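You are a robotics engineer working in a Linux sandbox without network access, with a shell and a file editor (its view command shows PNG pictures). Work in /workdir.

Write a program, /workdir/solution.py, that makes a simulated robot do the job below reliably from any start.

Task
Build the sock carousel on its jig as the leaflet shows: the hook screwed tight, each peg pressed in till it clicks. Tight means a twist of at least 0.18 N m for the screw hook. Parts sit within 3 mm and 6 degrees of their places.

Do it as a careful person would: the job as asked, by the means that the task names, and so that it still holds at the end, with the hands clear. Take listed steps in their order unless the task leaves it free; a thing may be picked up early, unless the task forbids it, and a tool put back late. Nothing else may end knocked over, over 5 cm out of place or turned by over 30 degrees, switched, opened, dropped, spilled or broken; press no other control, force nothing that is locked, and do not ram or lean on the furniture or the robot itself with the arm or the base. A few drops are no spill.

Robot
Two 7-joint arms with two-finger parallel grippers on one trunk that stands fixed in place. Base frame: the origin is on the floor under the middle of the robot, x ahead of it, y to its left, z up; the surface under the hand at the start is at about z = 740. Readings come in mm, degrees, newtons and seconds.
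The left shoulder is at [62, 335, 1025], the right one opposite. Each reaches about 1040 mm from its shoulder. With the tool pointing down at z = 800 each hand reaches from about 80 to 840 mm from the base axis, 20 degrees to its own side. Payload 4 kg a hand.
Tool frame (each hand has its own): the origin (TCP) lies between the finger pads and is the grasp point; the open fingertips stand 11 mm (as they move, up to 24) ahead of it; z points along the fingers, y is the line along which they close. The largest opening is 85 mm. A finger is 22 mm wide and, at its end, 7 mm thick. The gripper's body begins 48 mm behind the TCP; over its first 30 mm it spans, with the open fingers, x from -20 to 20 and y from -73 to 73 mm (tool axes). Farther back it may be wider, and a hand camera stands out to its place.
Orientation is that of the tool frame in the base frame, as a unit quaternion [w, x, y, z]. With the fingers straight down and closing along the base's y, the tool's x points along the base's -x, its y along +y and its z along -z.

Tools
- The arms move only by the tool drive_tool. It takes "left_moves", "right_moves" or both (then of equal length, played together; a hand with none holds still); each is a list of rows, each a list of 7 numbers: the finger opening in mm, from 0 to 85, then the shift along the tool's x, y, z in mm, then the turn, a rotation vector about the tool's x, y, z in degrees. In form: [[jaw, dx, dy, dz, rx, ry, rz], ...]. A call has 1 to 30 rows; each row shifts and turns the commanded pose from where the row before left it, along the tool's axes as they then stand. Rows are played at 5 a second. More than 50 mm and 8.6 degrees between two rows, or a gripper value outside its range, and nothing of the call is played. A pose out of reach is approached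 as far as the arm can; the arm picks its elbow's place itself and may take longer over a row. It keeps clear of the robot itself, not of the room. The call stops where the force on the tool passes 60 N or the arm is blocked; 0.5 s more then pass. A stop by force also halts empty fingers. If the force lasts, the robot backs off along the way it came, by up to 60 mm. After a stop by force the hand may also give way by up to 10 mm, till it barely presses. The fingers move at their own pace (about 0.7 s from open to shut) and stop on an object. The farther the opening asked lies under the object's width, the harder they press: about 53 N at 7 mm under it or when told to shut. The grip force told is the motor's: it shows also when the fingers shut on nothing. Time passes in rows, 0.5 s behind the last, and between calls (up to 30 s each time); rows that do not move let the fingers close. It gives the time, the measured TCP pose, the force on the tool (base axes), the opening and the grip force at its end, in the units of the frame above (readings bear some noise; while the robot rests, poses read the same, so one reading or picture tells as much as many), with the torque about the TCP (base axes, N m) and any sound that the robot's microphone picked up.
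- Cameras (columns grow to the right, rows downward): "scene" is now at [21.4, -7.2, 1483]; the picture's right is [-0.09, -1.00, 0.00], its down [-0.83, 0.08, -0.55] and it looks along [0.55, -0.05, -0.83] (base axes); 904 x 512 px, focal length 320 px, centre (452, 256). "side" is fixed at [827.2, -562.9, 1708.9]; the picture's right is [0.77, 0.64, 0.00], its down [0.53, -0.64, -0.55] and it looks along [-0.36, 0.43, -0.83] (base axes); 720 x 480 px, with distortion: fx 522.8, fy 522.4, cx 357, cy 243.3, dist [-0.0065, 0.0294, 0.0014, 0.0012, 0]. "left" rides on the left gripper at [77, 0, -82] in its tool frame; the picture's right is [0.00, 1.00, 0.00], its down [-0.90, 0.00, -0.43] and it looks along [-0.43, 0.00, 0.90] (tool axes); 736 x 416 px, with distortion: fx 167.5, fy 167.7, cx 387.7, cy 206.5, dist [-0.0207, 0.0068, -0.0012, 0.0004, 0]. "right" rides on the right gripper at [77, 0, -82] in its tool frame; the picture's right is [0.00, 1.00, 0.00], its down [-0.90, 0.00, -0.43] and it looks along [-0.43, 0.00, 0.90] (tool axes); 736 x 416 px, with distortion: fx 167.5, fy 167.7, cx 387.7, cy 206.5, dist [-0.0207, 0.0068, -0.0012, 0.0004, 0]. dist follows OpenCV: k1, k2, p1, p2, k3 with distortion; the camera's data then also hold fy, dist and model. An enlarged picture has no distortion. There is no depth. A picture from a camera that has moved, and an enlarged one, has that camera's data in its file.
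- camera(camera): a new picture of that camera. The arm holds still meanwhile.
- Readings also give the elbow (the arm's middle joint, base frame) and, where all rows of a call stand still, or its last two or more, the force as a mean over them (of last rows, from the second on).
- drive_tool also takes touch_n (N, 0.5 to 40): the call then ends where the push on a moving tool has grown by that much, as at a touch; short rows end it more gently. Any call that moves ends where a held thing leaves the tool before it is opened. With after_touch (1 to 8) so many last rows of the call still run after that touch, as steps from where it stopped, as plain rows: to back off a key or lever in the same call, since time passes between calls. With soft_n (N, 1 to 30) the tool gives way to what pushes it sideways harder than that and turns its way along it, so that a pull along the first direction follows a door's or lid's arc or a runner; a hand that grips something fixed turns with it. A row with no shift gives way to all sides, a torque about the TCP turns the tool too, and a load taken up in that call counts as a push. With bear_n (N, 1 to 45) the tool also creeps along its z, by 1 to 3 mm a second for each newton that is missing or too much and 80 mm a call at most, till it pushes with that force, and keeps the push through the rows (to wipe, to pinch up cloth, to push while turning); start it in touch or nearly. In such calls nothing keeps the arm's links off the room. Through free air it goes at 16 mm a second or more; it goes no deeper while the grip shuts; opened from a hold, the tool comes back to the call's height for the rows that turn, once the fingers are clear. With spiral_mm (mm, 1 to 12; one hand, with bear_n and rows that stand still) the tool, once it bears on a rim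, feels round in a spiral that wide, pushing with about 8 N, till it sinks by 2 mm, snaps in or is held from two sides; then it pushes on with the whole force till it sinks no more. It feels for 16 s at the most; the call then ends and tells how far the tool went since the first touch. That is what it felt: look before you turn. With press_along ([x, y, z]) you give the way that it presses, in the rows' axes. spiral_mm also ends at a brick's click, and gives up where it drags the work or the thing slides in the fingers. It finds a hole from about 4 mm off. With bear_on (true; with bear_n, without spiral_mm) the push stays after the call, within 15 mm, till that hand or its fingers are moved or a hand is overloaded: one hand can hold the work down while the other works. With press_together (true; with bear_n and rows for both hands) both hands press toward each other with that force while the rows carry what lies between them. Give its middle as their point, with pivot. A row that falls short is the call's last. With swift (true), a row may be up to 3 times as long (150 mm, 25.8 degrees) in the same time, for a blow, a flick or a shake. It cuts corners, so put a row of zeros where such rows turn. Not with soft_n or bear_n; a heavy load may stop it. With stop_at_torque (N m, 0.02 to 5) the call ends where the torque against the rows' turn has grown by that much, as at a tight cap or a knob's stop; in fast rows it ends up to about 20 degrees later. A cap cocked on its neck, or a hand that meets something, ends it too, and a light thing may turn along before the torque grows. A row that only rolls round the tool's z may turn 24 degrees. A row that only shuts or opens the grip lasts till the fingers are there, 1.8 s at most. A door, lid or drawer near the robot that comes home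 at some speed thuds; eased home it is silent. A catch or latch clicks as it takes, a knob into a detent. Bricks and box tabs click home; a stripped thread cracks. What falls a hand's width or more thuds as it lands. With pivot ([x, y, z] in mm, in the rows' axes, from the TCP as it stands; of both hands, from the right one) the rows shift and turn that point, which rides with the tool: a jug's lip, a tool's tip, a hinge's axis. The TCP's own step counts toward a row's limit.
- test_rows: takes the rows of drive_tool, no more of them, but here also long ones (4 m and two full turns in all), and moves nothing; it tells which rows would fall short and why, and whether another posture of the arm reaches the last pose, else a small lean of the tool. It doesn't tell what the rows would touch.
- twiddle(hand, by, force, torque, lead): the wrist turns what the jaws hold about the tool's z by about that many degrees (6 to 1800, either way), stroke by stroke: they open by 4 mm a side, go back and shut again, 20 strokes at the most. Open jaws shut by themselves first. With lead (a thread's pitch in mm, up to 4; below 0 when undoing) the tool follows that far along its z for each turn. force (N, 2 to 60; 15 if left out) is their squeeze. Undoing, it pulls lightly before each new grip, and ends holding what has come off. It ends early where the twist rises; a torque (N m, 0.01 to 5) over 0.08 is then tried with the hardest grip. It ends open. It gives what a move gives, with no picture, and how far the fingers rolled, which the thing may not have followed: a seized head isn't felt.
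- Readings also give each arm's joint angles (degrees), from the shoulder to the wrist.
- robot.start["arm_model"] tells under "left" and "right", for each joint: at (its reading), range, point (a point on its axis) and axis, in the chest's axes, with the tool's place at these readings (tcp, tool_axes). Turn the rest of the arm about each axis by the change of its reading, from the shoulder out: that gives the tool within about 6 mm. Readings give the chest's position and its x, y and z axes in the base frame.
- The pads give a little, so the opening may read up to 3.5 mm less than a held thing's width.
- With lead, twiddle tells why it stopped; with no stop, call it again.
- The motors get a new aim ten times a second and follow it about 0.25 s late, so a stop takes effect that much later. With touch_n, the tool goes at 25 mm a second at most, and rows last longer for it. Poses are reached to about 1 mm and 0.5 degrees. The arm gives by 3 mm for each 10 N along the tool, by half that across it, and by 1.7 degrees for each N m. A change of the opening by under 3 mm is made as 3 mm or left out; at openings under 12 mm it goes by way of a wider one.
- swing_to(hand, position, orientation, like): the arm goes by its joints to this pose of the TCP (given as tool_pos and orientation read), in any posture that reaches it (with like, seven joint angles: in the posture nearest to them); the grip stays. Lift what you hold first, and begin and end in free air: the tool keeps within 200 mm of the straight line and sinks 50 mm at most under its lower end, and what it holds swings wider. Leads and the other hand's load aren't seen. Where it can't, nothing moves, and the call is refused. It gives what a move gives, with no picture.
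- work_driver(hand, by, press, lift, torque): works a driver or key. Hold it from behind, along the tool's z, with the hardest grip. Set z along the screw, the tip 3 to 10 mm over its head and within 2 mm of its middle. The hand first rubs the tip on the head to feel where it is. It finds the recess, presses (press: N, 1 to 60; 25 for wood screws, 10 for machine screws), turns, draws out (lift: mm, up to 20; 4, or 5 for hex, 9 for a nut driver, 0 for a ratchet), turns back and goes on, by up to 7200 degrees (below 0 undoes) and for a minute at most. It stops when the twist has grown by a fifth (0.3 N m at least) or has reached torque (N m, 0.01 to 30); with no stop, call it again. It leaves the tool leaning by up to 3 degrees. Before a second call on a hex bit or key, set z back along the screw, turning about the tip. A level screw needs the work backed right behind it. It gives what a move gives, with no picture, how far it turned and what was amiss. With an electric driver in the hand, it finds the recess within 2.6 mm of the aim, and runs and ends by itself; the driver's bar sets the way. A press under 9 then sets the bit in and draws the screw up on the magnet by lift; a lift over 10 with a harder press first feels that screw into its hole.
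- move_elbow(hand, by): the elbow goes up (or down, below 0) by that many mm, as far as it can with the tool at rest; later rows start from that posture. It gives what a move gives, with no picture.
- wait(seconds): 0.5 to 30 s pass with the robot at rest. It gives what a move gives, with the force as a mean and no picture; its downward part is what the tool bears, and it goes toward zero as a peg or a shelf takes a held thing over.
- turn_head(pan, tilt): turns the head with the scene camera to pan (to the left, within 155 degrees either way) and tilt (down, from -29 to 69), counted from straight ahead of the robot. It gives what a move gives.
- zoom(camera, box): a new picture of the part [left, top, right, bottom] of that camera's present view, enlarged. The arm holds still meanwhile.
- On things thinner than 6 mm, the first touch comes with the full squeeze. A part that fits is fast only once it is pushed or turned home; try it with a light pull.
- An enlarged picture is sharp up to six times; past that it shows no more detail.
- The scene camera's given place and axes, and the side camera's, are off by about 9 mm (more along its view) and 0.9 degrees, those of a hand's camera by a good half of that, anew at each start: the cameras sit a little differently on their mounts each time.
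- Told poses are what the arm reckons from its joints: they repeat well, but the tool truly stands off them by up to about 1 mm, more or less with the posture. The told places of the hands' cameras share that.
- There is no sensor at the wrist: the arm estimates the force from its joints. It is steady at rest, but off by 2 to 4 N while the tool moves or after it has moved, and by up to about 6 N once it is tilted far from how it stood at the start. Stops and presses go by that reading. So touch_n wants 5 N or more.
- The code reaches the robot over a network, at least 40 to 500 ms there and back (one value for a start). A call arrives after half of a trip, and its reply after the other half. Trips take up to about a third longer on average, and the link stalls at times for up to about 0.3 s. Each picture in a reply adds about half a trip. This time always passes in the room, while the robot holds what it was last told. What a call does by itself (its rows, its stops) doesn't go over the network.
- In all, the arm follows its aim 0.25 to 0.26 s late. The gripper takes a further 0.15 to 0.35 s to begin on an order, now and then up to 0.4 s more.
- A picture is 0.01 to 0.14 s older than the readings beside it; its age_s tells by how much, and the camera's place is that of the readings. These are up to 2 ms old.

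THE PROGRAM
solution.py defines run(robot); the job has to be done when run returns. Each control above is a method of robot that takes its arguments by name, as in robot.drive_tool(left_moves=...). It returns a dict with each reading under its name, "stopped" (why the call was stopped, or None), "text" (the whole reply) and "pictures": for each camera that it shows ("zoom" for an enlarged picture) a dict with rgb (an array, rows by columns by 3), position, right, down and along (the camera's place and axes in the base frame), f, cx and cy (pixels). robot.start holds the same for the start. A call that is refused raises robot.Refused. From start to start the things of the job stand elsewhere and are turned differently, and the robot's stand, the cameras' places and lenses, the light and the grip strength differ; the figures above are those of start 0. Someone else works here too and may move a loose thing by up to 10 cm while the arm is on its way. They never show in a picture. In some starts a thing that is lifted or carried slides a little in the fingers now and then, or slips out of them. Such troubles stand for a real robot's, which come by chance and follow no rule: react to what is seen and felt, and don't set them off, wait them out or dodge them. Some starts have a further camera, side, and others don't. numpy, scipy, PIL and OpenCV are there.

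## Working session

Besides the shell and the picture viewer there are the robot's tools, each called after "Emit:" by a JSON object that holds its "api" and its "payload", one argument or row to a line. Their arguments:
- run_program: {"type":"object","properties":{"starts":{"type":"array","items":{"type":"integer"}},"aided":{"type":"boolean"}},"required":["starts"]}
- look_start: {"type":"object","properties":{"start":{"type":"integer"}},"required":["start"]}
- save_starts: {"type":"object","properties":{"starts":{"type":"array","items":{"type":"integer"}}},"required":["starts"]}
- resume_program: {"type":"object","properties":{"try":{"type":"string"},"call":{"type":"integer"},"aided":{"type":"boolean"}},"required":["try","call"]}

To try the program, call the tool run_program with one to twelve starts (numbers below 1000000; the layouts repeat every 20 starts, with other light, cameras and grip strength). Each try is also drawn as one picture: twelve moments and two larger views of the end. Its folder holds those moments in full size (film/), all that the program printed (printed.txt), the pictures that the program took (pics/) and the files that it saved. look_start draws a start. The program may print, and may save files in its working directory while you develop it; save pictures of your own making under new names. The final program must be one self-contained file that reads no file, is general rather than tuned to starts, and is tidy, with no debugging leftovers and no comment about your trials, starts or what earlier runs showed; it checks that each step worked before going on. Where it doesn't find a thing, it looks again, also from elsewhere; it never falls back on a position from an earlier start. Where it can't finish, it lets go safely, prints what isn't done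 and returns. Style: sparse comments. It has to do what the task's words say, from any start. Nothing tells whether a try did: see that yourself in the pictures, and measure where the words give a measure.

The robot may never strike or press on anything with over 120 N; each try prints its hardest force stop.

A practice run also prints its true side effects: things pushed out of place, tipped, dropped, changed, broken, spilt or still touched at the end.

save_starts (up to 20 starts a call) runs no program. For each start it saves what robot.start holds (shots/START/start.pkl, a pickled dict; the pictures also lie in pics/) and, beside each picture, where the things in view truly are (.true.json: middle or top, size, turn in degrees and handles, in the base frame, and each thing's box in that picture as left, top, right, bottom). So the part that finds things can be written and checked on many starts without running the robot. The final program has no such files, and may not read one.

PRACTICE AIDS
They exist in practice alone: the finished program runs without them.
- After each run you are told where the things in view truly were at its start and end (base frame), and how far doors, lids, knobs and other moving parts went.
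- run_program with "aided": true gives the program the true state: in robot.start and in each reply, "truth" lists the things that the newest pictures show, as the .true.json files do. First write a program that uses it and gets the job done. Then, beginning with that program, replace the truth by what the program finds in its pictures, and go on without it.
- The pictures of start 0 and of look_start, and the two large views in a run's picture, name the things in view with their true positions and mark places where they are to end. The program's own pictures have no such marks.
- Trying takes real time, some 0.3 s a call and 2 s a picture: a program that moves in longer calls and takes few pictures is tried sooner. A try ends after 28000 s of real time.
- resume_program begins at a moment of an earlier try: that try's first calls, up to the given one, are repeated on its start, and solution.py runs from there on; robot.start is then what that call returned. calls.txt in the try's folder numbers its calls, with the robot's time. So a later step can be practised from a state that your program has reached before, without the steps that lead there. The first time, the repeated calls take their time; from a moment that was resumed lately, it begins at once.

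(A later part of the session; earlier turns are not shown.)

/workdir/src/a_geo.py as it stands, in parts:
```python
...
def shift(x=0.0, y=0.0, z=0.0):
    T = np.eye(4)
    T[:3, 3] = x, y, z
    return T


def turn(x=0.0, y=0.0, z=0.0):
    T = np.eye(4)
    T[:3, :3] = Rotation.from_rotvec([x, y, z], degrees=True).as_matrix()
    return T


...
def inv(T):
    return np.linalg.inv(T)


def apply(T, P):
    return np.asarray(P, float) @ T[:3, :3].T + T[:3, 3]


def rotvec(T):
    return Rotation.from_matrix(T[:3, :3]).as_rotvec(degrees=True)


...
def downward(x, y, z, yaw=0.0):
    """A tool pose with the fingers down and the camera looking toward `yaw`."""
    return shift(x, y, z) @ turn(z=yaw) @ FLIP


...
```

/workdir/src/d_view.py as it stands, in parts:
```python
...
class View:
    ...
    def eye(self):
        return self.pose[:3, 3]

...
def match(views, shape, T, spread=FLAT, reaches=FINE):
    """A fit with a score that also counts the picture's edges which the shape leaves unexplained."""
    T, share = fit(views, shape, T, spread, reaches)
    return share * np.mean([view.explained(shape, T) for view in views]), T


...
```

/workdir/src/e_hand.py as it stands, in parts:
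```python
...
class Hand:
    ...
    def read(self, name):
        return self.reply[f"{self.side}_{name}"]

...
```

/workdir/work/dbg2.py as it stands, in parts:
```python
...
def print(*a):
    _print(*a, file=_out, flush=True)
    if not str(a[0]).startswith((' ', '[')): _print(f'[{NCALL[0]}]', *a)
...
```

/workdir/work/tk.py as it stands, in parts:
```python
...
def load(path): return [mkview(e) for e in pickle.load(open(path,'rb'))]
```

```bash
cd /workdir; for s in 1 2 3 4 5 6 7 8; do echo "== $s"; grep -E "TRUTH|TEST" runs/031_start$s/trace.txt | cut -c1-250 | sed 's/left hand would fall short/L/; s/right hand would fall short/R/' | awk '!seen[substr($0,1,40)]++' | head -14; done
```

```text
== 1
      TRUTH [221] right screw hook in hand [-30.19   0.17  15.94] -> [-32.5    0.39  16.75] at [401.0, -241.0, 894.0] tilt 49 gap 26.8
      TEST L: row 4, 5, 6, 7, 8, 9, 10, 11, 12 (row 4: joint 1 at its end (1 is at the shoulder); short by 9.0 mm and 4.0 degrees; another posture of the arm reaches the last pose)
== 2
      TEST L: row 15, 16, 17, 18, 19, 20, 21, 22 (row 15: the arm would meet the other arm; short by 24.0 mm and 6.0 degrees; no clear posture reaches the last pose from here; it does with the tool turned by [-11.0, -11.0, 0.
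      TEST L: row 10, 11 (row 10: the arm would meet the other arm; short by 33.0 mm and 5.0 degrees; no clear posture reaches the last pose from here)
      TEST L: row 11, 12, 13, 14, 15, 16 (row 11: the arm would meet the other arm; short by 20.0 mm and 0.0 degrees; another posture of the arm reaches the last pose)
      TEST L: row 13, 14, 15, 16, 17, 18, 19, 20, 21, 22, 23, 24, 25 (row 13: the arm would meet the other arm; short by 32.0 mm and 4.0 degrees; no clear posture reaches the last pose from here; it does with the tool turned 
      TEST L: row 2, 3, 4, 5, 6, 7, 8, 9, 10, 11, 12 (row 2: joint 1 at its end (1 is at the shoulder); short by 17.0 mm and 7.0 degrees; another posture of the arm reaches the last pose)
== 3
      TRUTH [329] right red hanging peg in hand [-0.41  0.55 51.6 ] -> [-2.22 -0.3  52.57] at [477.0, 114.0, 812.0] tilt 1 gap 13.9
      TRUTH [394] right red hanging peg in hand [-0.54  1.26 52.29] -> [-2.52  0.2  52.91] at [350.0, -12.0, 873.0] tilt 0 gap 13.9
      TEST L: row 26 (row 26: the arm would meet the other arm; short by 9.0 mm and 0.0 degrees; another posture of the arm reaches the last pose)
== 4
      TEST R: row 11, 12, 13 (row 11: joint 1 at its end (1 is at the shoulder); short by 5.0 mm and 1.0 degrees; another posture of the arm reaches the last pose)
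      TEST R: row 12, 13 (row 12: joint 1 at its end (1 is at the shoulder); short by 21.0 mm and 5.0 degrees; another posture of the arm reaches the last pose)
      TEST R: row 9, 10, 11, 12 (row 9: joint 1 at its end (1 is at the shoulder); short by 19.0 mm and 2.0 degrees; another posture of the arm reaches the last pose)
      TEST R: row 10, 11, 12 (row 10: joint 1 at its end (1 is at the shoulder); short by 28.0 mm and 3.0 degrees; another posture of the arm reaches the last pose)
      TEST R: row 10, 11 (row 10: joint 1 at its end (1 is at the shoulder); short by 28.0 mm and 3.0 degrees; another posture of the arm reaches the last pose)
      TEST R: row 11 (row 11: joint 1 at its end (1 is at the shoulder); short by 30.0 mm and 3.0 degrees; another posture of the arm reaches the last pose)
      TEST R: row 2, 3, 4, 5, 6, 7, 8 (row 2: joint 1 at its end (1 is at the shoulder); short by 5.0 mm and 3.0 degrees; another posture of the arm reaches the last pose)
      TEST R: row 3, 4, 5, 6, 7 (row 3: joint 1 at its end (1 is at the shoulder); short by 9.0 mm and 8.0 degrees; another posture of the arm reaches the last pose)
      TEST R: row 4, 5, 6, 7 (row 4: joint 1 at its end (1 is at the shoulder); short by 6.0 mm and 7.0 degrees; another posture of the arm reaches the last pose)
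      TEST R: row 7 (row 7: joint 1 at its end (1 is at the shoulder); short by 3.0 mm and 7.0 degrees; another posture of the arm reaches the last pose)
      TEST R: row 8, 9, 10, 11, 12, 13 (row 8: joint 1 at its end (1 is at the shoulder); short by 1.0 mm and 6.0 degrees; another posture of the arm reaches the last pose)
      TEST R: row 6, 7, 8, 9, 10, 11, 12, 13, 14, 15, 17, 19 (row 6: joint 1 at its end (1 is at the shoulder); short by 2.0 mm and 6.0 degrees; another posture of the arm reaches the last pose)
      TEST R: row 8, 9, 10, 11, 13, 14, 17, 18, 19 (row 8: joint 1 at its end (1 is at the shoulder); short by 2.0 mm and 7.0 degrees; another posture of the arm reaches the last pose)
      TEST R: row 14, 16, 18, 19 (row 14: joint 1 at its end (1 is at the shoulder); short by 1.0 mm and 3.0 degrees; another posture of the arm reaches the last pose)
== 5
      TRUTH [237] right screw hook in hand [ 0.29 -0.04 26.92] -> [ 3.81 -0.41 24.71] at [360.0, 149.0, 893.0] tilt 1 gap 6.8
      TRUTH [359] right red hanging peg in hand [-0.18  0.18 51.9 ] -> [-0.17  0.31 54.9 ] at [299.0, 213.0, 883.0] tilt 0 gap 14.0
      TRUTH [521] right yellow hanging peg in hand [-0.14 -0.2  52.  ] -> [-0.57 -0.21 56.21] at [264.0, 251.0, 869.0] tilt 0 gap 14.0
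      TRUTH [574] right yellow hanging peg in hand [-0.57 -0.21 56.21] -> [ -0.41   1.44 128.39] at [264.0, 250.0, 812.0] tilt 0 gap 0.0
      TRUTH [717] right yellow hanging peg in hand [ 0.55  0.21 50.5 ] -> [-1.13 -2.49 54.07] at [261.0, 243.0, 880.0] tilt 6 gap 14.4
      TRUTH [720] right yellow hanging peg in hand [-1.13 -2.49 54.07] -> [-1.35 -7.62 54.61] at [261.0, 248.0, 883.0] tilt 10 gap 14.8
      TRUTH [721] right yellow hanging peg in hand [-1.35 -7.62 54.61] -> [ -1.25 -10.03  55.31] at [260.0, 247.0, 872.0] tilt 13 gap 14.8
      TRUTH [722] right yellow hanging peg in hand [ -1.25 -10.03  55.31] -> [ 21.04 -13.19  81.07] at [245.0, 266.0, 851.0] tilt 137 gap 0.0
== 6
== 7
      TEST R: row 1, 2 (row 1: the arm would meet the other arm; short by 23.0 mm and 0.0 degrees; another posture of the arm reaches the last pose)
      TEST R: row 1 (row 1: the arm would meet the other arm; short by 11.0 mm and 0.0 degrees; another posture of the arm reaches the last pose)
      TEST L: row 8 (row 8: the arm would meet the other arm; short by 19.0 mm and 0.0 degrees; no clear posture reaches the last pose from here; it does with the tool turned by [-15.0, 0.0, 0.0] degrees about the base axes)
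      TEST L: row 22, 24, 25 (row 22: the arm would meet the other arm; short by 19.0 mm and 0.0 degrees; another posture of the arm reaches the last pose)
      TEST R: row 1, 2, 3, 4, 5, 6, 7, 8, 9 (row 1: the arm would meet the other arm; short by 5.0 mm and 1.0 degrees; another posture of the arm reaches the last pose)
      TEST L: row 21, 22, 23 (row 21: the arm would meet the other arm; short by 20.0 mm and 0.0 degrees; another posture of the arm reaches the last pose)
      TEST R: row 2, 3, 4, 5, 6, 7, 8, 9 (row 2: the arm would meet the other arm; short by 42.0 mm and 5.0 degrees; another posture of the arm reaches the last pose)
      TEST L: row 13, 14, 15, 16, 21, 22, 23, 24, 25 (row 13: joint 3, 6 at its end (1 is at the shoulder); short by 26.0 mm and 4.0 degrees; no clear posture reaches the last pose from here; it does with the tool turned by [
== 8
      TRUTH [154] right carousel arm in hand [-7.65 -0.19 21.68] -> [-7.96 -0.28 23.97] at [353.0, -61.0, 850.0] tilt 1 gap 20.0
      TRUTH [302] left red hanging peg in hand [-3.26 -0.96 51.63] -> [-3.62 -0.08 55.2 ] at [477.0, 65.0, 881.0] tilt 0 gap 14.0
      TRUTH [495] right yellow hanging peg in hand [-0.25 -0.52 51.  ] -> [-0.96 -0.12 53.09] at [314.0, 101.0, 884.0] tilt 0 gap 14.0
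      TEST R: row 9, 10, 11, 12, 13, 14, 15 (row 9: the arm would meet the other arm; short by 15.0 mm and 0.0 degrees; no clear posture reaches the last pose from here)
      TEST R: row 13, 14, 15, 16, 17, 18, 19, 20, 21, 22, 23 (row 13: the arm would meet the other arm; short by 8.0 mm and 2.0 degrees; no clear posture reaches the last pose from here)
```

```bash
cd /workdir; f(){ cut -c1-165 | sed 's/stopped in row.*//' | grep -v "^    \[(" ; }; awk '/^\[5[01][0-9]\].*pick/{f=1} f' runs/031_start5/trace.txt | f | head -42; echo; awk '/^\[5[0-2][0-9]\].*pick/{f=1} f' runs/031_start7/trace.txt | f | head -30; grep -B8 "hub isn't in" runs/031_start5/trace.txt | f
```

```text
[501] t811.0 pick right yellow peg 
    v91 sight [ 0.24 -0.16 -0.02] rv[0.  0.  0.1] 0.94 x 0.75
    gap 14.0 lean 0 posture [440.  53. -89.] j [53.3, -89.2] elbow [195.1, -312.0, 1423.1]
[506] t818.8 insert right yellow peg#12 
    v92 check_held [-0.01 -0.64 -1.14] rv[0.17 0.08 2.37] 0.90 x 0.60
    v93 locate [-0.52 -1.3   0.  ] rv[ 0.   -0.   -0.03] 0.88 x 0.84
      [515] t840.2 right [262.5 251.1 864.6] F[-2.9, 0.2, 1.7] gap 14 heard None  
    v94 check_held [-0.57  0.05  1.25] rv[0.01 0.01 0.25] 0.95 x 0.56
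    v95 locate [-0.5  -1.45  0.  ] rv[ 0.    0.   -0.13] 0.95 x 0.83
      TRUTH [521] right yellow hanging peg in hand [-0.14 -0.2  52.  ] -> [-0.57 -0.21 56.21] at [264.0, 251.0, 869.0] tilt 0 gap 14.0
      [524] t859.7 right [262.7 251.2 868.3] F[-0.6, 0.7, 1.3] gap 14 heard None  
    v96 check_held [ 1.   -0.16  1.55] rv[-0.25 -0.01  0.14] 0.88 x 0.54
    v97 locate [-0.72 -1.49  0.  ] rv[ 0.   -0.   -0.14] 0.96 x 0.88
      [533] t879.5 right [263.4 251.1 868.2] F[-3.7, -0.2, 0.1] gap 14 heard None  
    v98 check_held [-0.22 -0.05  0.31] rv[-0.04  0.09  0.08] 0.86 x 0.56
    v99 locate [-0.88 -1.41  0.  ] rv[ 0.   -0.   -0.22] 0.96 x 0.87
      [540] t894.6 right [262.7 250.2 868.4] F[-1.9, 1.6, 1.8] gap 14 heard None  
    v100 check_held [-0.09  0.07  0.14] rv[ 0.05  0.02 -0.04] 0.90 x 0.54
    v101 locate [-1.47 -0.8   0.  ] rv[ 0.    0.   -0.05] 0.92 x 0.83
      [546] t907.4 right [262.8 250.  868.2] F[-1.9, 0.8, 0.4] gap 14 heard None  
    v102 check_held [-0.23 -0.02  0.33] rv[-0.02  0.06  0.06] 0.89 x 0.58
    v103 locate [-1.41 -0.97  0.  ] rv[ 0.   -0.   -0.06] 0.88 x 0.85
Looking again: the yellow peg doesn't go in.
[555] t926.9 survey 
    [] ['y', 'y']
[564] t935.7 insert right yellow peg#12 
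    v107 check_held [ 0.5  -0.01  0.57] rv[-0.01 -0.18 -0.09] 0.86 x 0.54
    v108 locate [-1.27 -0.94  0.  ] rv[ 0.   -0.    0.01] 0.89 x 0.87
      [573] t955.6 right [262.7 249.8 869.7] F[-1.8, 1.1, 2.2] gap 14 heard None  
      TRUTH [574] right yellow hanging peg in hand [-0.57 -0.21 56.21] -> [ -0.41   1.44 128.39] at [264.0, 250.0, 812.0] tilt 0 gap 0.0
      [574] t958.6 right [263.4 249.5 940.4] F[-0.2, -0.1, 0.1] gap 0 heard None  
Looking again: the yellow peg isn't in the right hand.
[577] t963.4 survey 
    [] ['y', 'y']
    v120 sight [ 0.01 -0.06 -0.76] rv[ 0.    0.   -0.24] 0.92 x 0.95
[615] t1013.6 pick right yellow peg 
    v121 sight [-0.62  0.22 -0.21] rv[ 0.    0.   -0.28] 0.93 x 0.94
    gap 14.0 lean 0 posture [388.  50.  90.] j [52.8, 69.0] elbow [176.9, -405.9, 1422.1]
[620] t1022.2 insert right yellow peg#12 
    v122 check_held [-0.24 -0.06  0.74] rv[0.12 0.39 0.  ] 0.91 x 0.32
    v123 locate [-1.27 -0.71  0.  ] rv[-0.   -0.   -0.18] 0.81 x 0.66
      [631] t1039.7 right [263.9 250.5 936.3] F[0.0, -0.7, 2.6] gap 14 heard snap  

[506] t791.5 pick right yellow peg 
    v85 sight [ 0.22 -0.09 -0.32] rv[0.   0.   0.06] 0.95 x 0.84
    gap 14.1 lean 0 posture [405.  50. -95.] j [50.6, -89.3] elbow [165.8, -316.0, 1432.0]
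[511] t799.5 insert right yellow peg#12 
    v86 check_held [ 0.19 -0.03 -1.44] rv[-0.3   0.01 -2.08] 0.85 x 0.51
    v87 locate [-0.59 -0.86  0.  ] rv[ 0.   -0.   -0.46] 0.90 x 0.89
      [521] t822.0 right [263.2 200.4 863.3] F[-0.2, -0.2, 0.5] gap 14 heard None  
    v88 check_held [ 0.01  0.19 -0.07] rv[ 0.2  -0.03 -0.56] 0.93 x 0.51
    v89 locate [-0.65 -0.24  0.  ] rv[-0.   -0.   -0.49] 0.93 x 0.85
      [529] t839.4 right [261.7 200.4 863.1] F[0.4, -0.2, 0.7] gap 14 heard None  
    v90 check_held [ 0.06  0.04 -0.2 ] rv[ 0.08  0.06 -0.1 ] 0.93 x 0.51
    v91 locate [-0.29  0.32  0.  ] rv[ 0.   -0.   -0.13] 0.87 x 0.86
      [535] t852.5 right [262.3 200.1 863.3] F[0.4, 0.1, 0.1] gap 14 heard None  
    v92 check_held [0.1  0.06 0.04] rv[ 0.07 -0.07 -0.18] 0.93 x 0.54
    v93 locate [-0.53 -0.03  0.  ] rv[ 0.   -0.   -0.26] 0.95 x 0.83
    v94 check_held [ 0.03  0.   -0.15] rv[-0. -0. -0.] 0.93 x 0.50
    v95 locate [-0.08  0.38  0.  ] rv[ 0.   -0.    0.05] 0.94 x 0.85
      [548] t880.5 right [262.1 199.4 863.3] F[0.4, -0.1, 0.5] gap 14 heard None  
    v96 check_held [-0.04 -0.04  0.1 ] rv[-0.01  0.01  0.05] 0.93 x 0.56
    v97 locate [-0.79  0.13  0.  ] rv[ 0.   -0.    0.02] 0.92 x 0.80
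Looking again: the yellow peg doesn't go in.
[556] t898.7 survey 
      TEST right hand would fall short: row 1, 2 (row 1: the arm would meet the other arm; short by 23.0 mm and 0.0 degrees; another posture of the arm reaches the l
      TEST right hand would fall short: row 1 (row 1: the arm would meet the other arm; short by 11.0 mm and 0.0 degrees; another posture of the arm reaches the last
      TEST left hand would fall short: row 8 (row 8: the arm would meet the other arm; short by 19.0 mm and 0.0 degrees; no clear posture reaches the last pose from 
      TEST right hand would fall short: row 1, 2 (row 1: the arm would meet the other arm; short by 20.0 mm and 0.0 degrees; another posture of the arm reaches the l
    [] ['y', 'y']
[569] t913.9 insert right yellow peg#12 
    v101 check_held [-0.1   0.09  0.03] rv[ 0.12  0.05 -0.17] 0.93 x 0.52
    v102 locate [-0.63  0.4   0.  ] rv[ 0.   -0.   -0.01] 0.92 x 0.85
    v18 sight [1.77 0.78 0.  ] rv[0.  0.  0.3] 0.48 x 0.52
    v18 sight [1.94 0.06 0.  ] rv[0.   0.   1.82] 0.50 x 0.55
[63] t83.8 pick left hub 
    v19 sight [0.17 0.04 0.  ] rv[0.   0.   0.12] 0.79 x 0.89
    v19 sight [ 0.18 -0.03  0.  ] rv[ 0.    0.   -2.33] 0.51 x 0.59
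    v19 sight [ 0.17 -0.09  0.  ] rv[ 0.    0.   -0.06] 0.49 x 0.55
    v19 sight [ 0.1  -0.15  0.  ] rv[0.   0.   2.03] 0.51 x 0.57
      [68] t93.3 left [258.5 -78.7 823.3] F[-1.4, 0.7, -1.3] gap 47 heard None  
Looking again: the hub isn't in the left hand.
```

```bash
cd /workdir; cat > work/tr.py <<'EOF'
# usage: tr.py run name c0 c1 [side]
import pickle,sys,glob,numpy as np
run=glob.glob(f'/workdir/runs/{sys.argv[1]}*')[0]
L=pickle.load(open(run+'/log2.pkl','rb')); side=sys.argv[5] if len(sys.argv)>5 else 'right'
for e in L['truth']:
    if int(sys.argv[3])<=e['call']<=int(sys.argv[4]):
        c=[t for t in e['truth'] if sys.argv[2] in t['name']]; p=e[side][:3,3]
        c.sort(key=lambda t:np.linalg.norm(p-t['centre']))
        print(e['call'],e['t'],p,e['gaps'][side=='right'],[(t['centre'],t['yaw'],t['tilt']) for t in c[:1]])
EOF
python work/tr.py 031_start5 'carousel hub' 63 72 left; grep -E "^(67|68) " runs/031_start5/calls.txt; python work/tr.py 031_start5 'yellow' 570 576;  grep -A3 -B12 "the hook isn't" runs/031_start1/trace.txt | cut -c1-200; grep -B12 "show the jig" runs/031_start4/trace.txt | cut -c1-100 | tail -3; python - <<'EOF'
import pickle,numpy as np
np.set_printoptions(precision=0,suppress=True,linewidth=200)
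for s in range(20):
    try: r=pickle.load(open(f'/workdir/shots/{s}/start.pkl','rb'))
    except Exception as e: print(s,'-'); continue
    print(s,np.array(r['left_joint angles']),np.array(r['left_elbow']),np.array(r['right_joint angles']),np.array(r['right_elbow']))
EOF
```

```text
64 85.7 [258.6 -78.3 815.3] 80.4 [([258.0, -79.0, 763.0], 175.0, 0)]
65 88.5 [258.5 -78.8 762.8] 80.4 [([258.0, -79.0, 763.0], 175.0, 0)]
67 91.8 [258.4 -79.  763.3] 58.0 [([258.0, -79.0, 763.0], 175.0, 0)]
68 93.3 [258.5 -78.7 823.3] 46.8 [([258.0, -76.0, 764.0], 175.0, 0)]
69 95.2 [258.2 -78.6 883.9] 0.0 [([258.0, -76.0, 763.0], 175.0, 0)]
70 97.0 [258.  -78.2 883.8] 85.2 [([258.0, -76.0, 763.0], 175.0, 0)]
71 98.7 [258.  -78.2 883.8] 85.2 [([258.0, -76.0, 763.0], 175.0, 0)]
67 91.8 s drive_tool
68 93.3 s drive_tool
571 947.5 [263.7 250.7 939.6] 14.0 [([265.0, 250.0, 882.0], 138.0, 0)]
572 948.8 [263.8 250.  928.3] 14.0 [([264.0, 249.0, 871.0], 138.0, 0)]
573 955.6 [262.7 249.8 869.7] 14.0 [([263.0, 249.0, 812.0], 138.0, 0)]
574 958.6 [263.4 249.5 940.4] 0.0 [([264.0, 250.0, 812.0], 135.0, 0)]
575 959.4 [263.4 249.6 940.5] 0.0 [([264.0, 250.0, 812.0], 135.0, 0)]
576 961.3 [ 263.1  249.6 1001. ] 0.0 [([264.0, 250.0, 812.0], 135.0, 0)]
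    gap 57.2 lean 0 posture [662.  69.  13.] j [74.2, 29.6] elbow [414.1, -210.9, 1220.0]
[177] t280.4 insert right cover#5 
    v45 check_held [ 0.32  0.08 -0.65] rv[-0.02  0.03  0.  ] 0.99 x 0.82
    v46 locate [-0.22 -0.61  0.  ] rv[ 0. -0.  0.] 0.93 x 0.92
      [184] t292.6 right [413.6  -1.7 855.5] F[0.7, 0.7, 0.8] gap 57 heard None  stopped in row 20 (right hand): the force on the tool changed by as much as was asked; the commanded pose now lies on t
    miss [ 0.58 -0.14  0.48] F [0.7 0.7 0.8] posture [505.  50.  22.] j [52.8, 41.0] elbow [190.9, -107.9, 1358.3]
    v47 inspect [ 0.58 -0.68  0.4 ] rv[-0.02  0.17 -0.  ] 0.98 x 0.92
    v48 sight [1.05 0.4  0.  ] rv[ 0.    0.   -0.21] 0.77 x 0.41
    v48 sight [0.93 0.11 0.  ] rv[-0.    0.   -0.69] 0.63 x 0.34
[190] t300.1 pick right hook 
    v49 sight [0.76 0.03 0.  ] rv[-0.   -0.   -0.07] 0.69 x 0.28
    v49 sight [ 0.78 -0.    0.  ] rv[-0.   -0.   -0.16] 0.59 x 0.29
Looking again: the hook isn't where it was.
[196] t310.0 survey 
    [('hook', [484.0, -490.0, 754.0], 96)] ['y', 'y', 'r', 'r', 'y', 'r', 'y', 'r']
    v54 sight [0.71 0.11 0.  ] rv[0.   0.   0.34] 0.80 x 0.42
      TEST right hand would fall short: row 8, 9, 10, 11, 13, 14, 17, 18, 19 (row 8: joint 1 at its 
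      TEST right hand would fall short: row 14, 16, 18, 19 (row 14: joint 1 at its end (1 is at the 
Looking again: the right camera doesn't show the jig clearly.
0 [ 20.  36. -21.  51.  12.  95. 144.] [ 291.  252. 1368.] [-52.  38. -92.  93.  38.  89. 138.] [ 207. -537. 1360.]
1 [ 13.  20. -26.  71.   9.  90. 142.] [ 202.  304. 1420.] [  35.   20.   60.   86.  -17.   84. -154.] [ 188. -252. 1418.]
2 [ 31.  41. -10.  43.   6.  96. 142.] [ 299.  193. 1343.] [  22.   12.   56.   87.  -10.   87. -146.] [ 147. -303. 1436.]
3 [ 13.  21. -24.  81.   9.  80. 142.] [ 206.  302. 1418.] [-34.  33. -72.  88.  31.  82. 141.] [ 238. -463. 1382.]
4 [  9.  34. -31.  69.  17.  81. 142.] [ 293.  300. 1374.] [120. -38.  76.  91.  37.  97. 139.] [ 196. -547. 1359.]
5 [ -1.  14. -31.  88.   7.  80. 150.] [ 159.  338. 1434.] [-28.  17. -64.  86.  16.  86. 144.] [ 162. -395. 1428.]
6 [ -4.  31. -41.  75.  20.  81. 144.] [ 271.  351. 1388.] [  30.   25.   56.   86.  -21.   80. -154.] [ 221. -245. 1404.]
7 [  0.  34. -41.  72.  21.  82. 141.] [ 289.  336. 1378.] [-41.  33. -80.  86.  33.  88. 141.] [ 224. -484. 1381.]
8 [ 29.  39.  -8.  43.   5.  99. 145.] [ 291.  207. 1354.] [  -2.   35.   43.   67.  -24.   86. -139.] [ 307. -345. 1365.]
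9 [ 22.  37. -21.  48.  13.  96. 142.] [ 298.  241. 1361.] [  26.   36.   70.   79.  -34.   88. -139.] [ 293. -226. 1360.]
10 [ 20.  22. -19.  67.   7.  92. 142.] [ 208.  282. 1416.] [  12.   30.   52.   78.  -23.   84. -142.] [ 269. -292. 1388.]
11 [ 12.  18. -24.  73.   8.  90. 145.] [ 189.  309. 1425.] [-46.  26. -79.  81.  26.  93. 150.] [ 178. -468. 1404.]
12 [ -7.  13. -36.  85.   7.  85. 151.] [ 147.  348. 1436.] [ -1.  31. -37.  76.  18.  78. 144.] [ 273. -341. 1387.]
13 [ 14.  36. -30.  59.  17.  89. 141.] [ 299.  276. 1367.] [  35.   17.   61.   87.  -15.   85. -154.] [ 170. -264. 1426.]
14 [  6.  16. -27.  77.   7.  88. 147.] [ 175.  324. 1429.] [-39.  34. -83.  81.  34.  94. 140.] [ 231. -484. 1377.]
15 [  9.  20. -31.  75.  10.  87. 142.] [ 204.  314. 1420.] [121. -33.  82.  86.  33.  97. 144.] [ 183. -515. 1382.]
16 [ 30.  39.  -8.  44.   5.  97. 144.] [ 293.  203. 1351.] [121. -40.  78.  94.  39.  94. 137.] [ 205. -549. 1353.]
17 [ 45.  22.  -2.  85.   1.  73. 133.] [ 175.  223. 1415.] [  31.   27.   71.   82.  -26.   89. -141.] [ 234. -237. 1396.]
18 [ 27.  17. -20.  86.   6.  78. 132.] [ 172.  280. 1427.] [-34.  34. -75.  85.  32.  86. 140.] [ 242. -467. 1379.]
19 [ 39.  46.   4.  33.  -3. 101. 143.] [ 298.  143. 1317.] [  12.   14.   51.   80.  -11.   91. -142.] [ 167. -315. 1432.]
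```

```bash
cd /workdir; cat > work/st.py <<'EOF'
import re,sys,glob,collections,numpy as np
D=collections.defaultdict(list)
for f in sorted(glob.glob(f'/workdir/runs/{sys.argv[1]}*/trace.txt')):
    L=open(f).read().split('\n'); kind=None; best={}
    for i,l in enumerate(L):
        m=re.match(r'\[\d+\] t\S+ (pick|insert|pass_on|press) ?(\w+)? ?(\w+)?',l)
        if m: kind=m.group(3) or 'press'
        m=re.match(r'    v(\d+) (\w+) .* ([\d.]+) x ([\d.]+)$',l)
        if m:
            k=kind
            if m.group(2)=='sight':
                nx=[re.match(r'\[\d+\] t\S+ pick \w+ (\w+)',x) for x in L[i:i+6]]; nx=[x for x in nx if x]
                if nx: k=nx[0].group(1)
            key=(int(m.group(1)),m.group(2),k); s,e=float(m.group(3)),float(m.group(4))
            if s*e>=best.get(key,(0,0))[0]*best.get(key,(0,0))[1]: best[key]=(s,e)
    for (v,w,k),x in best.items(): D[w,'peg' if k in('red','yellow') else k].append(x)
for k,v in sorted(D.items(),key=str):
    v=np.array(v); print(k,len(v),'share',np.percentile(v[:,0],[0,5,50]).round(2),'expl',np.percentile(v[:,1],[0,5,50]).round(2),'prod',np.sort(v.prod(1))[:4].round(2))
EOF
python work/st.py 031; grep -ho "elbow \[[^]]*\]" runs/031_*/trace.txt | tr -d '[],' | awk '{print $3}' | sort -n | sed -n '1,3p;$p'; grep -h "twist" runs/031_start6/trace.txt | cut -c1-120 | sed -n '1,2p;11,40p'
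```

```text
('check_held', 'arm') 28 share [0.85 0.86 0.94] expl [0.82 0.84 0.88] prod [0.74 0.76 0.77 0.77]
('check_held', 'cover') 7 share [0.94 0.94 0.96] expl [0.78 0.79 0.86] prod [0.77 0.81 0.81 0.83]
('check_held', 'hook') 21 share [0.85 0.86 0.94] expl [0.3  0.31 0.41] prod [0.29 0.29 0.32 0.33]
('check_held', 'hub') 7 share [0.73 0.74 0.79] expl [0.81 0.82 0.84] prod [0.62 0.62 0.66 0.66]
('check_held', 'peg') 91 share [0.79 0.86 0.93] expl [0.26 0.34 0.51] prod [0.25 0.29 0.29 0.29]
('inspect', 'arm') 28 share [0.87 0.89 0.93] expl [0.85 0.91 0.96] prod [0.78 0.84 0.85 0.85]
('inspect', 'cover') 7 share [0.9  0.91 0.97] expl [0.91 0.91 0.95] prod [0.85 0.86 0.88 0.9 ]
('inspect', 'hub') 7 share [0.8  0.8  0.83] expl [0.8  0.81 0.82] prod [0.66 0.66 0.66 0.69]
('inspect', 'peg') 53 share [0.62 0.92 0.94] expl [0.46 0.5  0.85] prod [0.29 0.43 0.46 0.46]
('locate', 'arm') 10 share [0.89 0.9  0.95] expl [0.74 0.74 0.78] prod [0.69 0.7  0.71 0.71]
('locate', 'cover') 7 share [0.89 0.89 0.93] expl [0.72 0.76 0.88] prod [0.64 0.82 0.82 0.83]
('locate', 'hook') 7 share [0.9  0.9  0.95] expl [0.52 0.54 0.69] prod [0.5  0.54 0.62 0.62]
('locate', 'hub') 7 share [0.67 0.67 0.73] expl [0.81 0.82 0.83] prod [0.56 0.56 0.58 0.61]
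('locate', 'peg') 91 share [0.68 0.8  0.94] expl [0.5  0.53 0.84] prod [0.37 0.38 0.4  0.42]
('locate', 'press') 60 share [0.87 0.88 0.95] expl [0.6  0.66 0.78] prod [0.56 0.59 0.61 0.61]
('pass_on', 'hook') 7 share [0.73 0.74 0.85] expl [0.76 0.77 0.79] prod [0.57 0.58 0.69 0.7 ]
('sight', 'arm') 56 share [0.71 0.8  0.9 ] expl [0.86 0.88 0.94] prod [0.66 0.67 0.7  0.77]
('sight', 'cover') 14 share [0.71 0.72 0.92] expl [0.91 0.92 0.96] prod [0.7  0.7  0.72 0.72]
('sight', 'hook') 16 share [0.63 0.68 0.78] expl [0.28 0.3  0.38] prod [0.19 0.22 0.22 0.23]
('sight', 'hub') 18 share [0.78 0.79 0.84] expl [0.83 0.83 0.88] prod [0.69 0.69 0.69 0.7 ]
('sight', 'peg') 112 share [0.74 0.9  0.95] expl [0.56 0.61 0.78] prod [0.52 0.53 0.55 0.55]
-477.9
-405.9
-369.8
513.0
      twist 220 [514.1  49.9 918.6] F[-2.5 -1.5  9.9] Tz 0.08 j7 -61.2 gap 6.5 elbow [206.0, 5.9, 1231.0]
      twist 180 [514.1  50.3 912.4] F[-0.3 -0.5  1.6] Tz 0.23 j7 -104.4 gap 6.8 elbow [327.0, -182.1, 1315.0]
      twist 180 [514.2  50.  905.9] F[ 0.4 -4.1  0.3] Tz -0.03 j7 -120.4 gap 6.8 elbow [393.1, -234.0, 1264.1]
      twist 180 [514.1  49.7 905.2] F[-0.5 -0.7 -0.5] Tz -0.25 j7 -109.7 gap 6.8 elbow [402.0, -241.0, 1253.8]
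      twist 4 [514.2  49.9 905.2] F[-0.9 -2.  -0.1] Tz 0.04 j7 -40.2 gap 6.8 elbow [426.2, -251.9, 1216.9]
      twist 40 [514.1  50.  905. ] F[-2.3 -3.7 12.2] Tz 0.09 j7 -70.0 gap 6.8 elbow [379.1, -227.0, 1279.0]
      twist 4 [514.2  50.1 904.9] F[-0.9 -3.1 11.8] Tz 0.09 j7 -73.4 gap 6.8 elbow [377.1, -225.0, 1281.1]
      twist 4 [514.2  50.2 904.9] F[-1.2 -3.7 12.9] Tz 0.1 j7 -76.7 gap 6.8 elbow [374.9, -224.0, 1282.0]
      twist 4 [514.2  50.2 904.9] F[-1.2 -3.9 13.9] Tz 0.16 j7 -80.4 gap 6.8 elbow [373.2, -222.0, 1284.0]
      twist 4 [514.1  50.1 904.9] F[-3.6 -4.  13.9] Tz 0.25 j7 -83.7 gap 6.8 elbow [371.0, -220.9, 1286.1]
      twist 4 [514.   50.1 904.9] F[-2.  -2.4 13.5] Tz 0.36 j7 -87.4 gap 6.8 elbow [369.2, -219.0, 1288.2]
      twist 4 [514.   50.1 904.9] F[-2.8 -5.7 13.7] Tz 0.48 j7 -90.6 gap 6.8 elbow [367.9, -217.1, 1289.0]
      twist 4 [513.9  50.1 904.9] F[-3.5 -5.4 13.6] Tz 0.49 j7 -93.9 gap 6.8 elbow [366.0, -216.0, 1291.0]
      twist 4 [513.8  50.1 904.9] F[-4.1 -5.3 13.9] Tz 0.61 j7 -97.4 gap 6.8 elbow [363.9, -214.1, 1291.9]
      twist 4 [513.7  50.1 904.9] F[-2.1 -4.7 14. ] Tz 0.56 j7 -100.7 gap 7.2 elbow [362.1, -211.9, 1292.9]
      twist 4 [513.7  50.1 904.9] F[-3.1 -4.5 14.1] Tz 0.65 j7 -105.0 gap 7.2 elbow [363.1, -212.9, 1292.0]
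```

```bash
cd /workdir; cp -r src bak/src_031; cat > work/ik.py <<'EOF'
exec(open('/workdir/work/tk.py').read())
from scipy.optimize import least_squares
r=pickle.load(open('/workdir/shots/0/start.pkl','rb'))
def fk(side,q):
    m=r['arm_model'][side]; T=np.eye(4); el=None
    for k in range(7):
        p=np.array(m['point'][k]); a=np.array(m['axis'][k])
        T=T@shift(*p)@turn(*a*(q[k]-m['at'][k]))@shift(*-p)
        if k==3: el=apply(T,p)+(0,0,1025)
    E=shift(*m['tcp']); E[:3,:3]=np.array(m['tool_axes']).T
    return shift(z=1025)@T@E,el
if __name__=='__main__':
  for side,sg in (('left',1),('right',-1)):
    G=downward(360,470*sg,1040,180+30*sg)
    for j1 in (-40,-60,-80):
        s=least_squares(lambda q:np.r_[(fk(side,q)[0]-G)[:3,3],rotvec(inv(G)@fk(side,q)[0]),q[0]-j1],[j1,20,-30,90,10,70,0])
        print(side,s.x.round(),fk(side,s.x)[1].round(),round(s.cost,2))
EOF
python work/ik.py; grep -h "heard snap" runs/031_*/trace.txt | sed 's/.*, \([-0-9.]*\)\] gap.*/\1/' | sort -n | tr '\n' ' '; ls work/t*.py; sed -n 1,30p work/t6.py
```

```text
left [-40.   5. -16. 103.   1.  72.  -6.] [  83.  356. 1444.] 0.0
left [-60.   7. -39. 102.   4.  73. -10.] [  76.  372. 1443.] 0.0
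left [-80.  11. -64. 102.  11.  73. -17.] [  65.  408. 1438.] 0.0
right [-40.   5. -16. 103.   1.  72.  -6.] [  83. -356. 1444.] 0.0
right [-60.   7. -39. 102.   4.  73. -10.] [  76. -372. 1443.] 0.0
right [-80.  12. -64. 102.  11.  73. -17.] [  65. -409. 1438.] 0.0
2.6 14.4 16.8 17.4 17.8 18.0 18.2 18.7 18.9 19.8 19.9 20.4 22.1 22.2 22.9 23.4 24.1 24.1 24.7 24.8 24.9 26.4 27.2 27.3 27.7 28.0 28.1 28.2 28.9 29.3 29.4 29.6 29.6 30.6 31.1 31.1 31.4 31.4 31.6 31.7 32.0 32.0 32.3 32.6 32.6 33.1 33.3 33.4 35.9 36.0 36.6 work/t1.py
work/t2.py
work/t3.py
work/t4.py
work/t5.py
work/t6.py
work/t7.py
work/tk.py
work/tr.py
import sys,time; sys.path.insert(0,'work')
from tk import *
class FR:
    def __init__(s,k): s.start=pickle.load(open(f'shots/{k}/start.pkl','rb'))
W={}
for s in map(int,sys.argv[1:]) if len(sys.argv)>1 else range(20):
    vs=load(glob.glob(f'runs/02[01]_start{s}/log.pkl')[0]); job=Builder(FR(s)); t0=time.time()
    S=lambda:Survey([vs[k] for k in (0,1,4,5)])
    ok=job.find_stands(S()); 
    for h in job.hands: h.jig=job.jig
    ok2=job.find_parts(S()); W[s]=(job.jig,job.rest,job.leaflet,[(p.kind.name,p.pose,p.lie and p.kind.lies.index(p.lie)) for p in job.loose])
    out=[]; t1=time.time()
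    def fill(seat,parts=None):
        try: plan=job.plan_pick(seat,parts)
        except Mishap: plan=None
        seat.filled=True; seat.done=seat.kind.shape is not PEG
        if plan is None: out.append(f'{seat.kind.name}:NONE'); return
        part,take=plan; job.loose.remove(part); h=take.hand
        g=easiest(job_stances(h,seat,[take.grip]))
        if g is None:
            seat.filled=False; p,c=job.best_pass(h,take.grip,job.seat_stances(job.other(h),seat,seat.kind.grips)); seat.filled=True
            out.append(f'{seat.kind.name[:3]}:{h.side[0]}{take.strain+take.squeeze:.1f}>'+(f'pass{c:.1f}@{p[2][1,3]:.0f},{p[2][2,3]:.0f}' if p else 'RELAY'))
        else: out.append(f'{seat.kind.name[:3]}:{h.side[0]}{take.strain+take.squeeze:.1f}+{g.strain+g.squeeze:.1f}'+(f'^{tilt(take.tool@FLIP):.0f}' if tilt(take.tool@FLIP)>3 else ''))
    def job_stances(h,seat,g):
        seat.filled=False; r=job.seat_stances(h,seat,g); seat.filled=True; return r
    def press(seats):
        options=[[st for h in job.hands for st in stances(h,[h.jig@seat.place],THUMBS,job.room(h,seat),25)] for seat in seats]
        ch,c=cheapest((sum(s.strain for s in g),lambda g=g:crowding(g),g) for g in product(*options) if len({s.hand for s in g})==len(g))
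        if c>.7: out.append(f'P{c:.1f}')
        for x in seats: x.done=True
```

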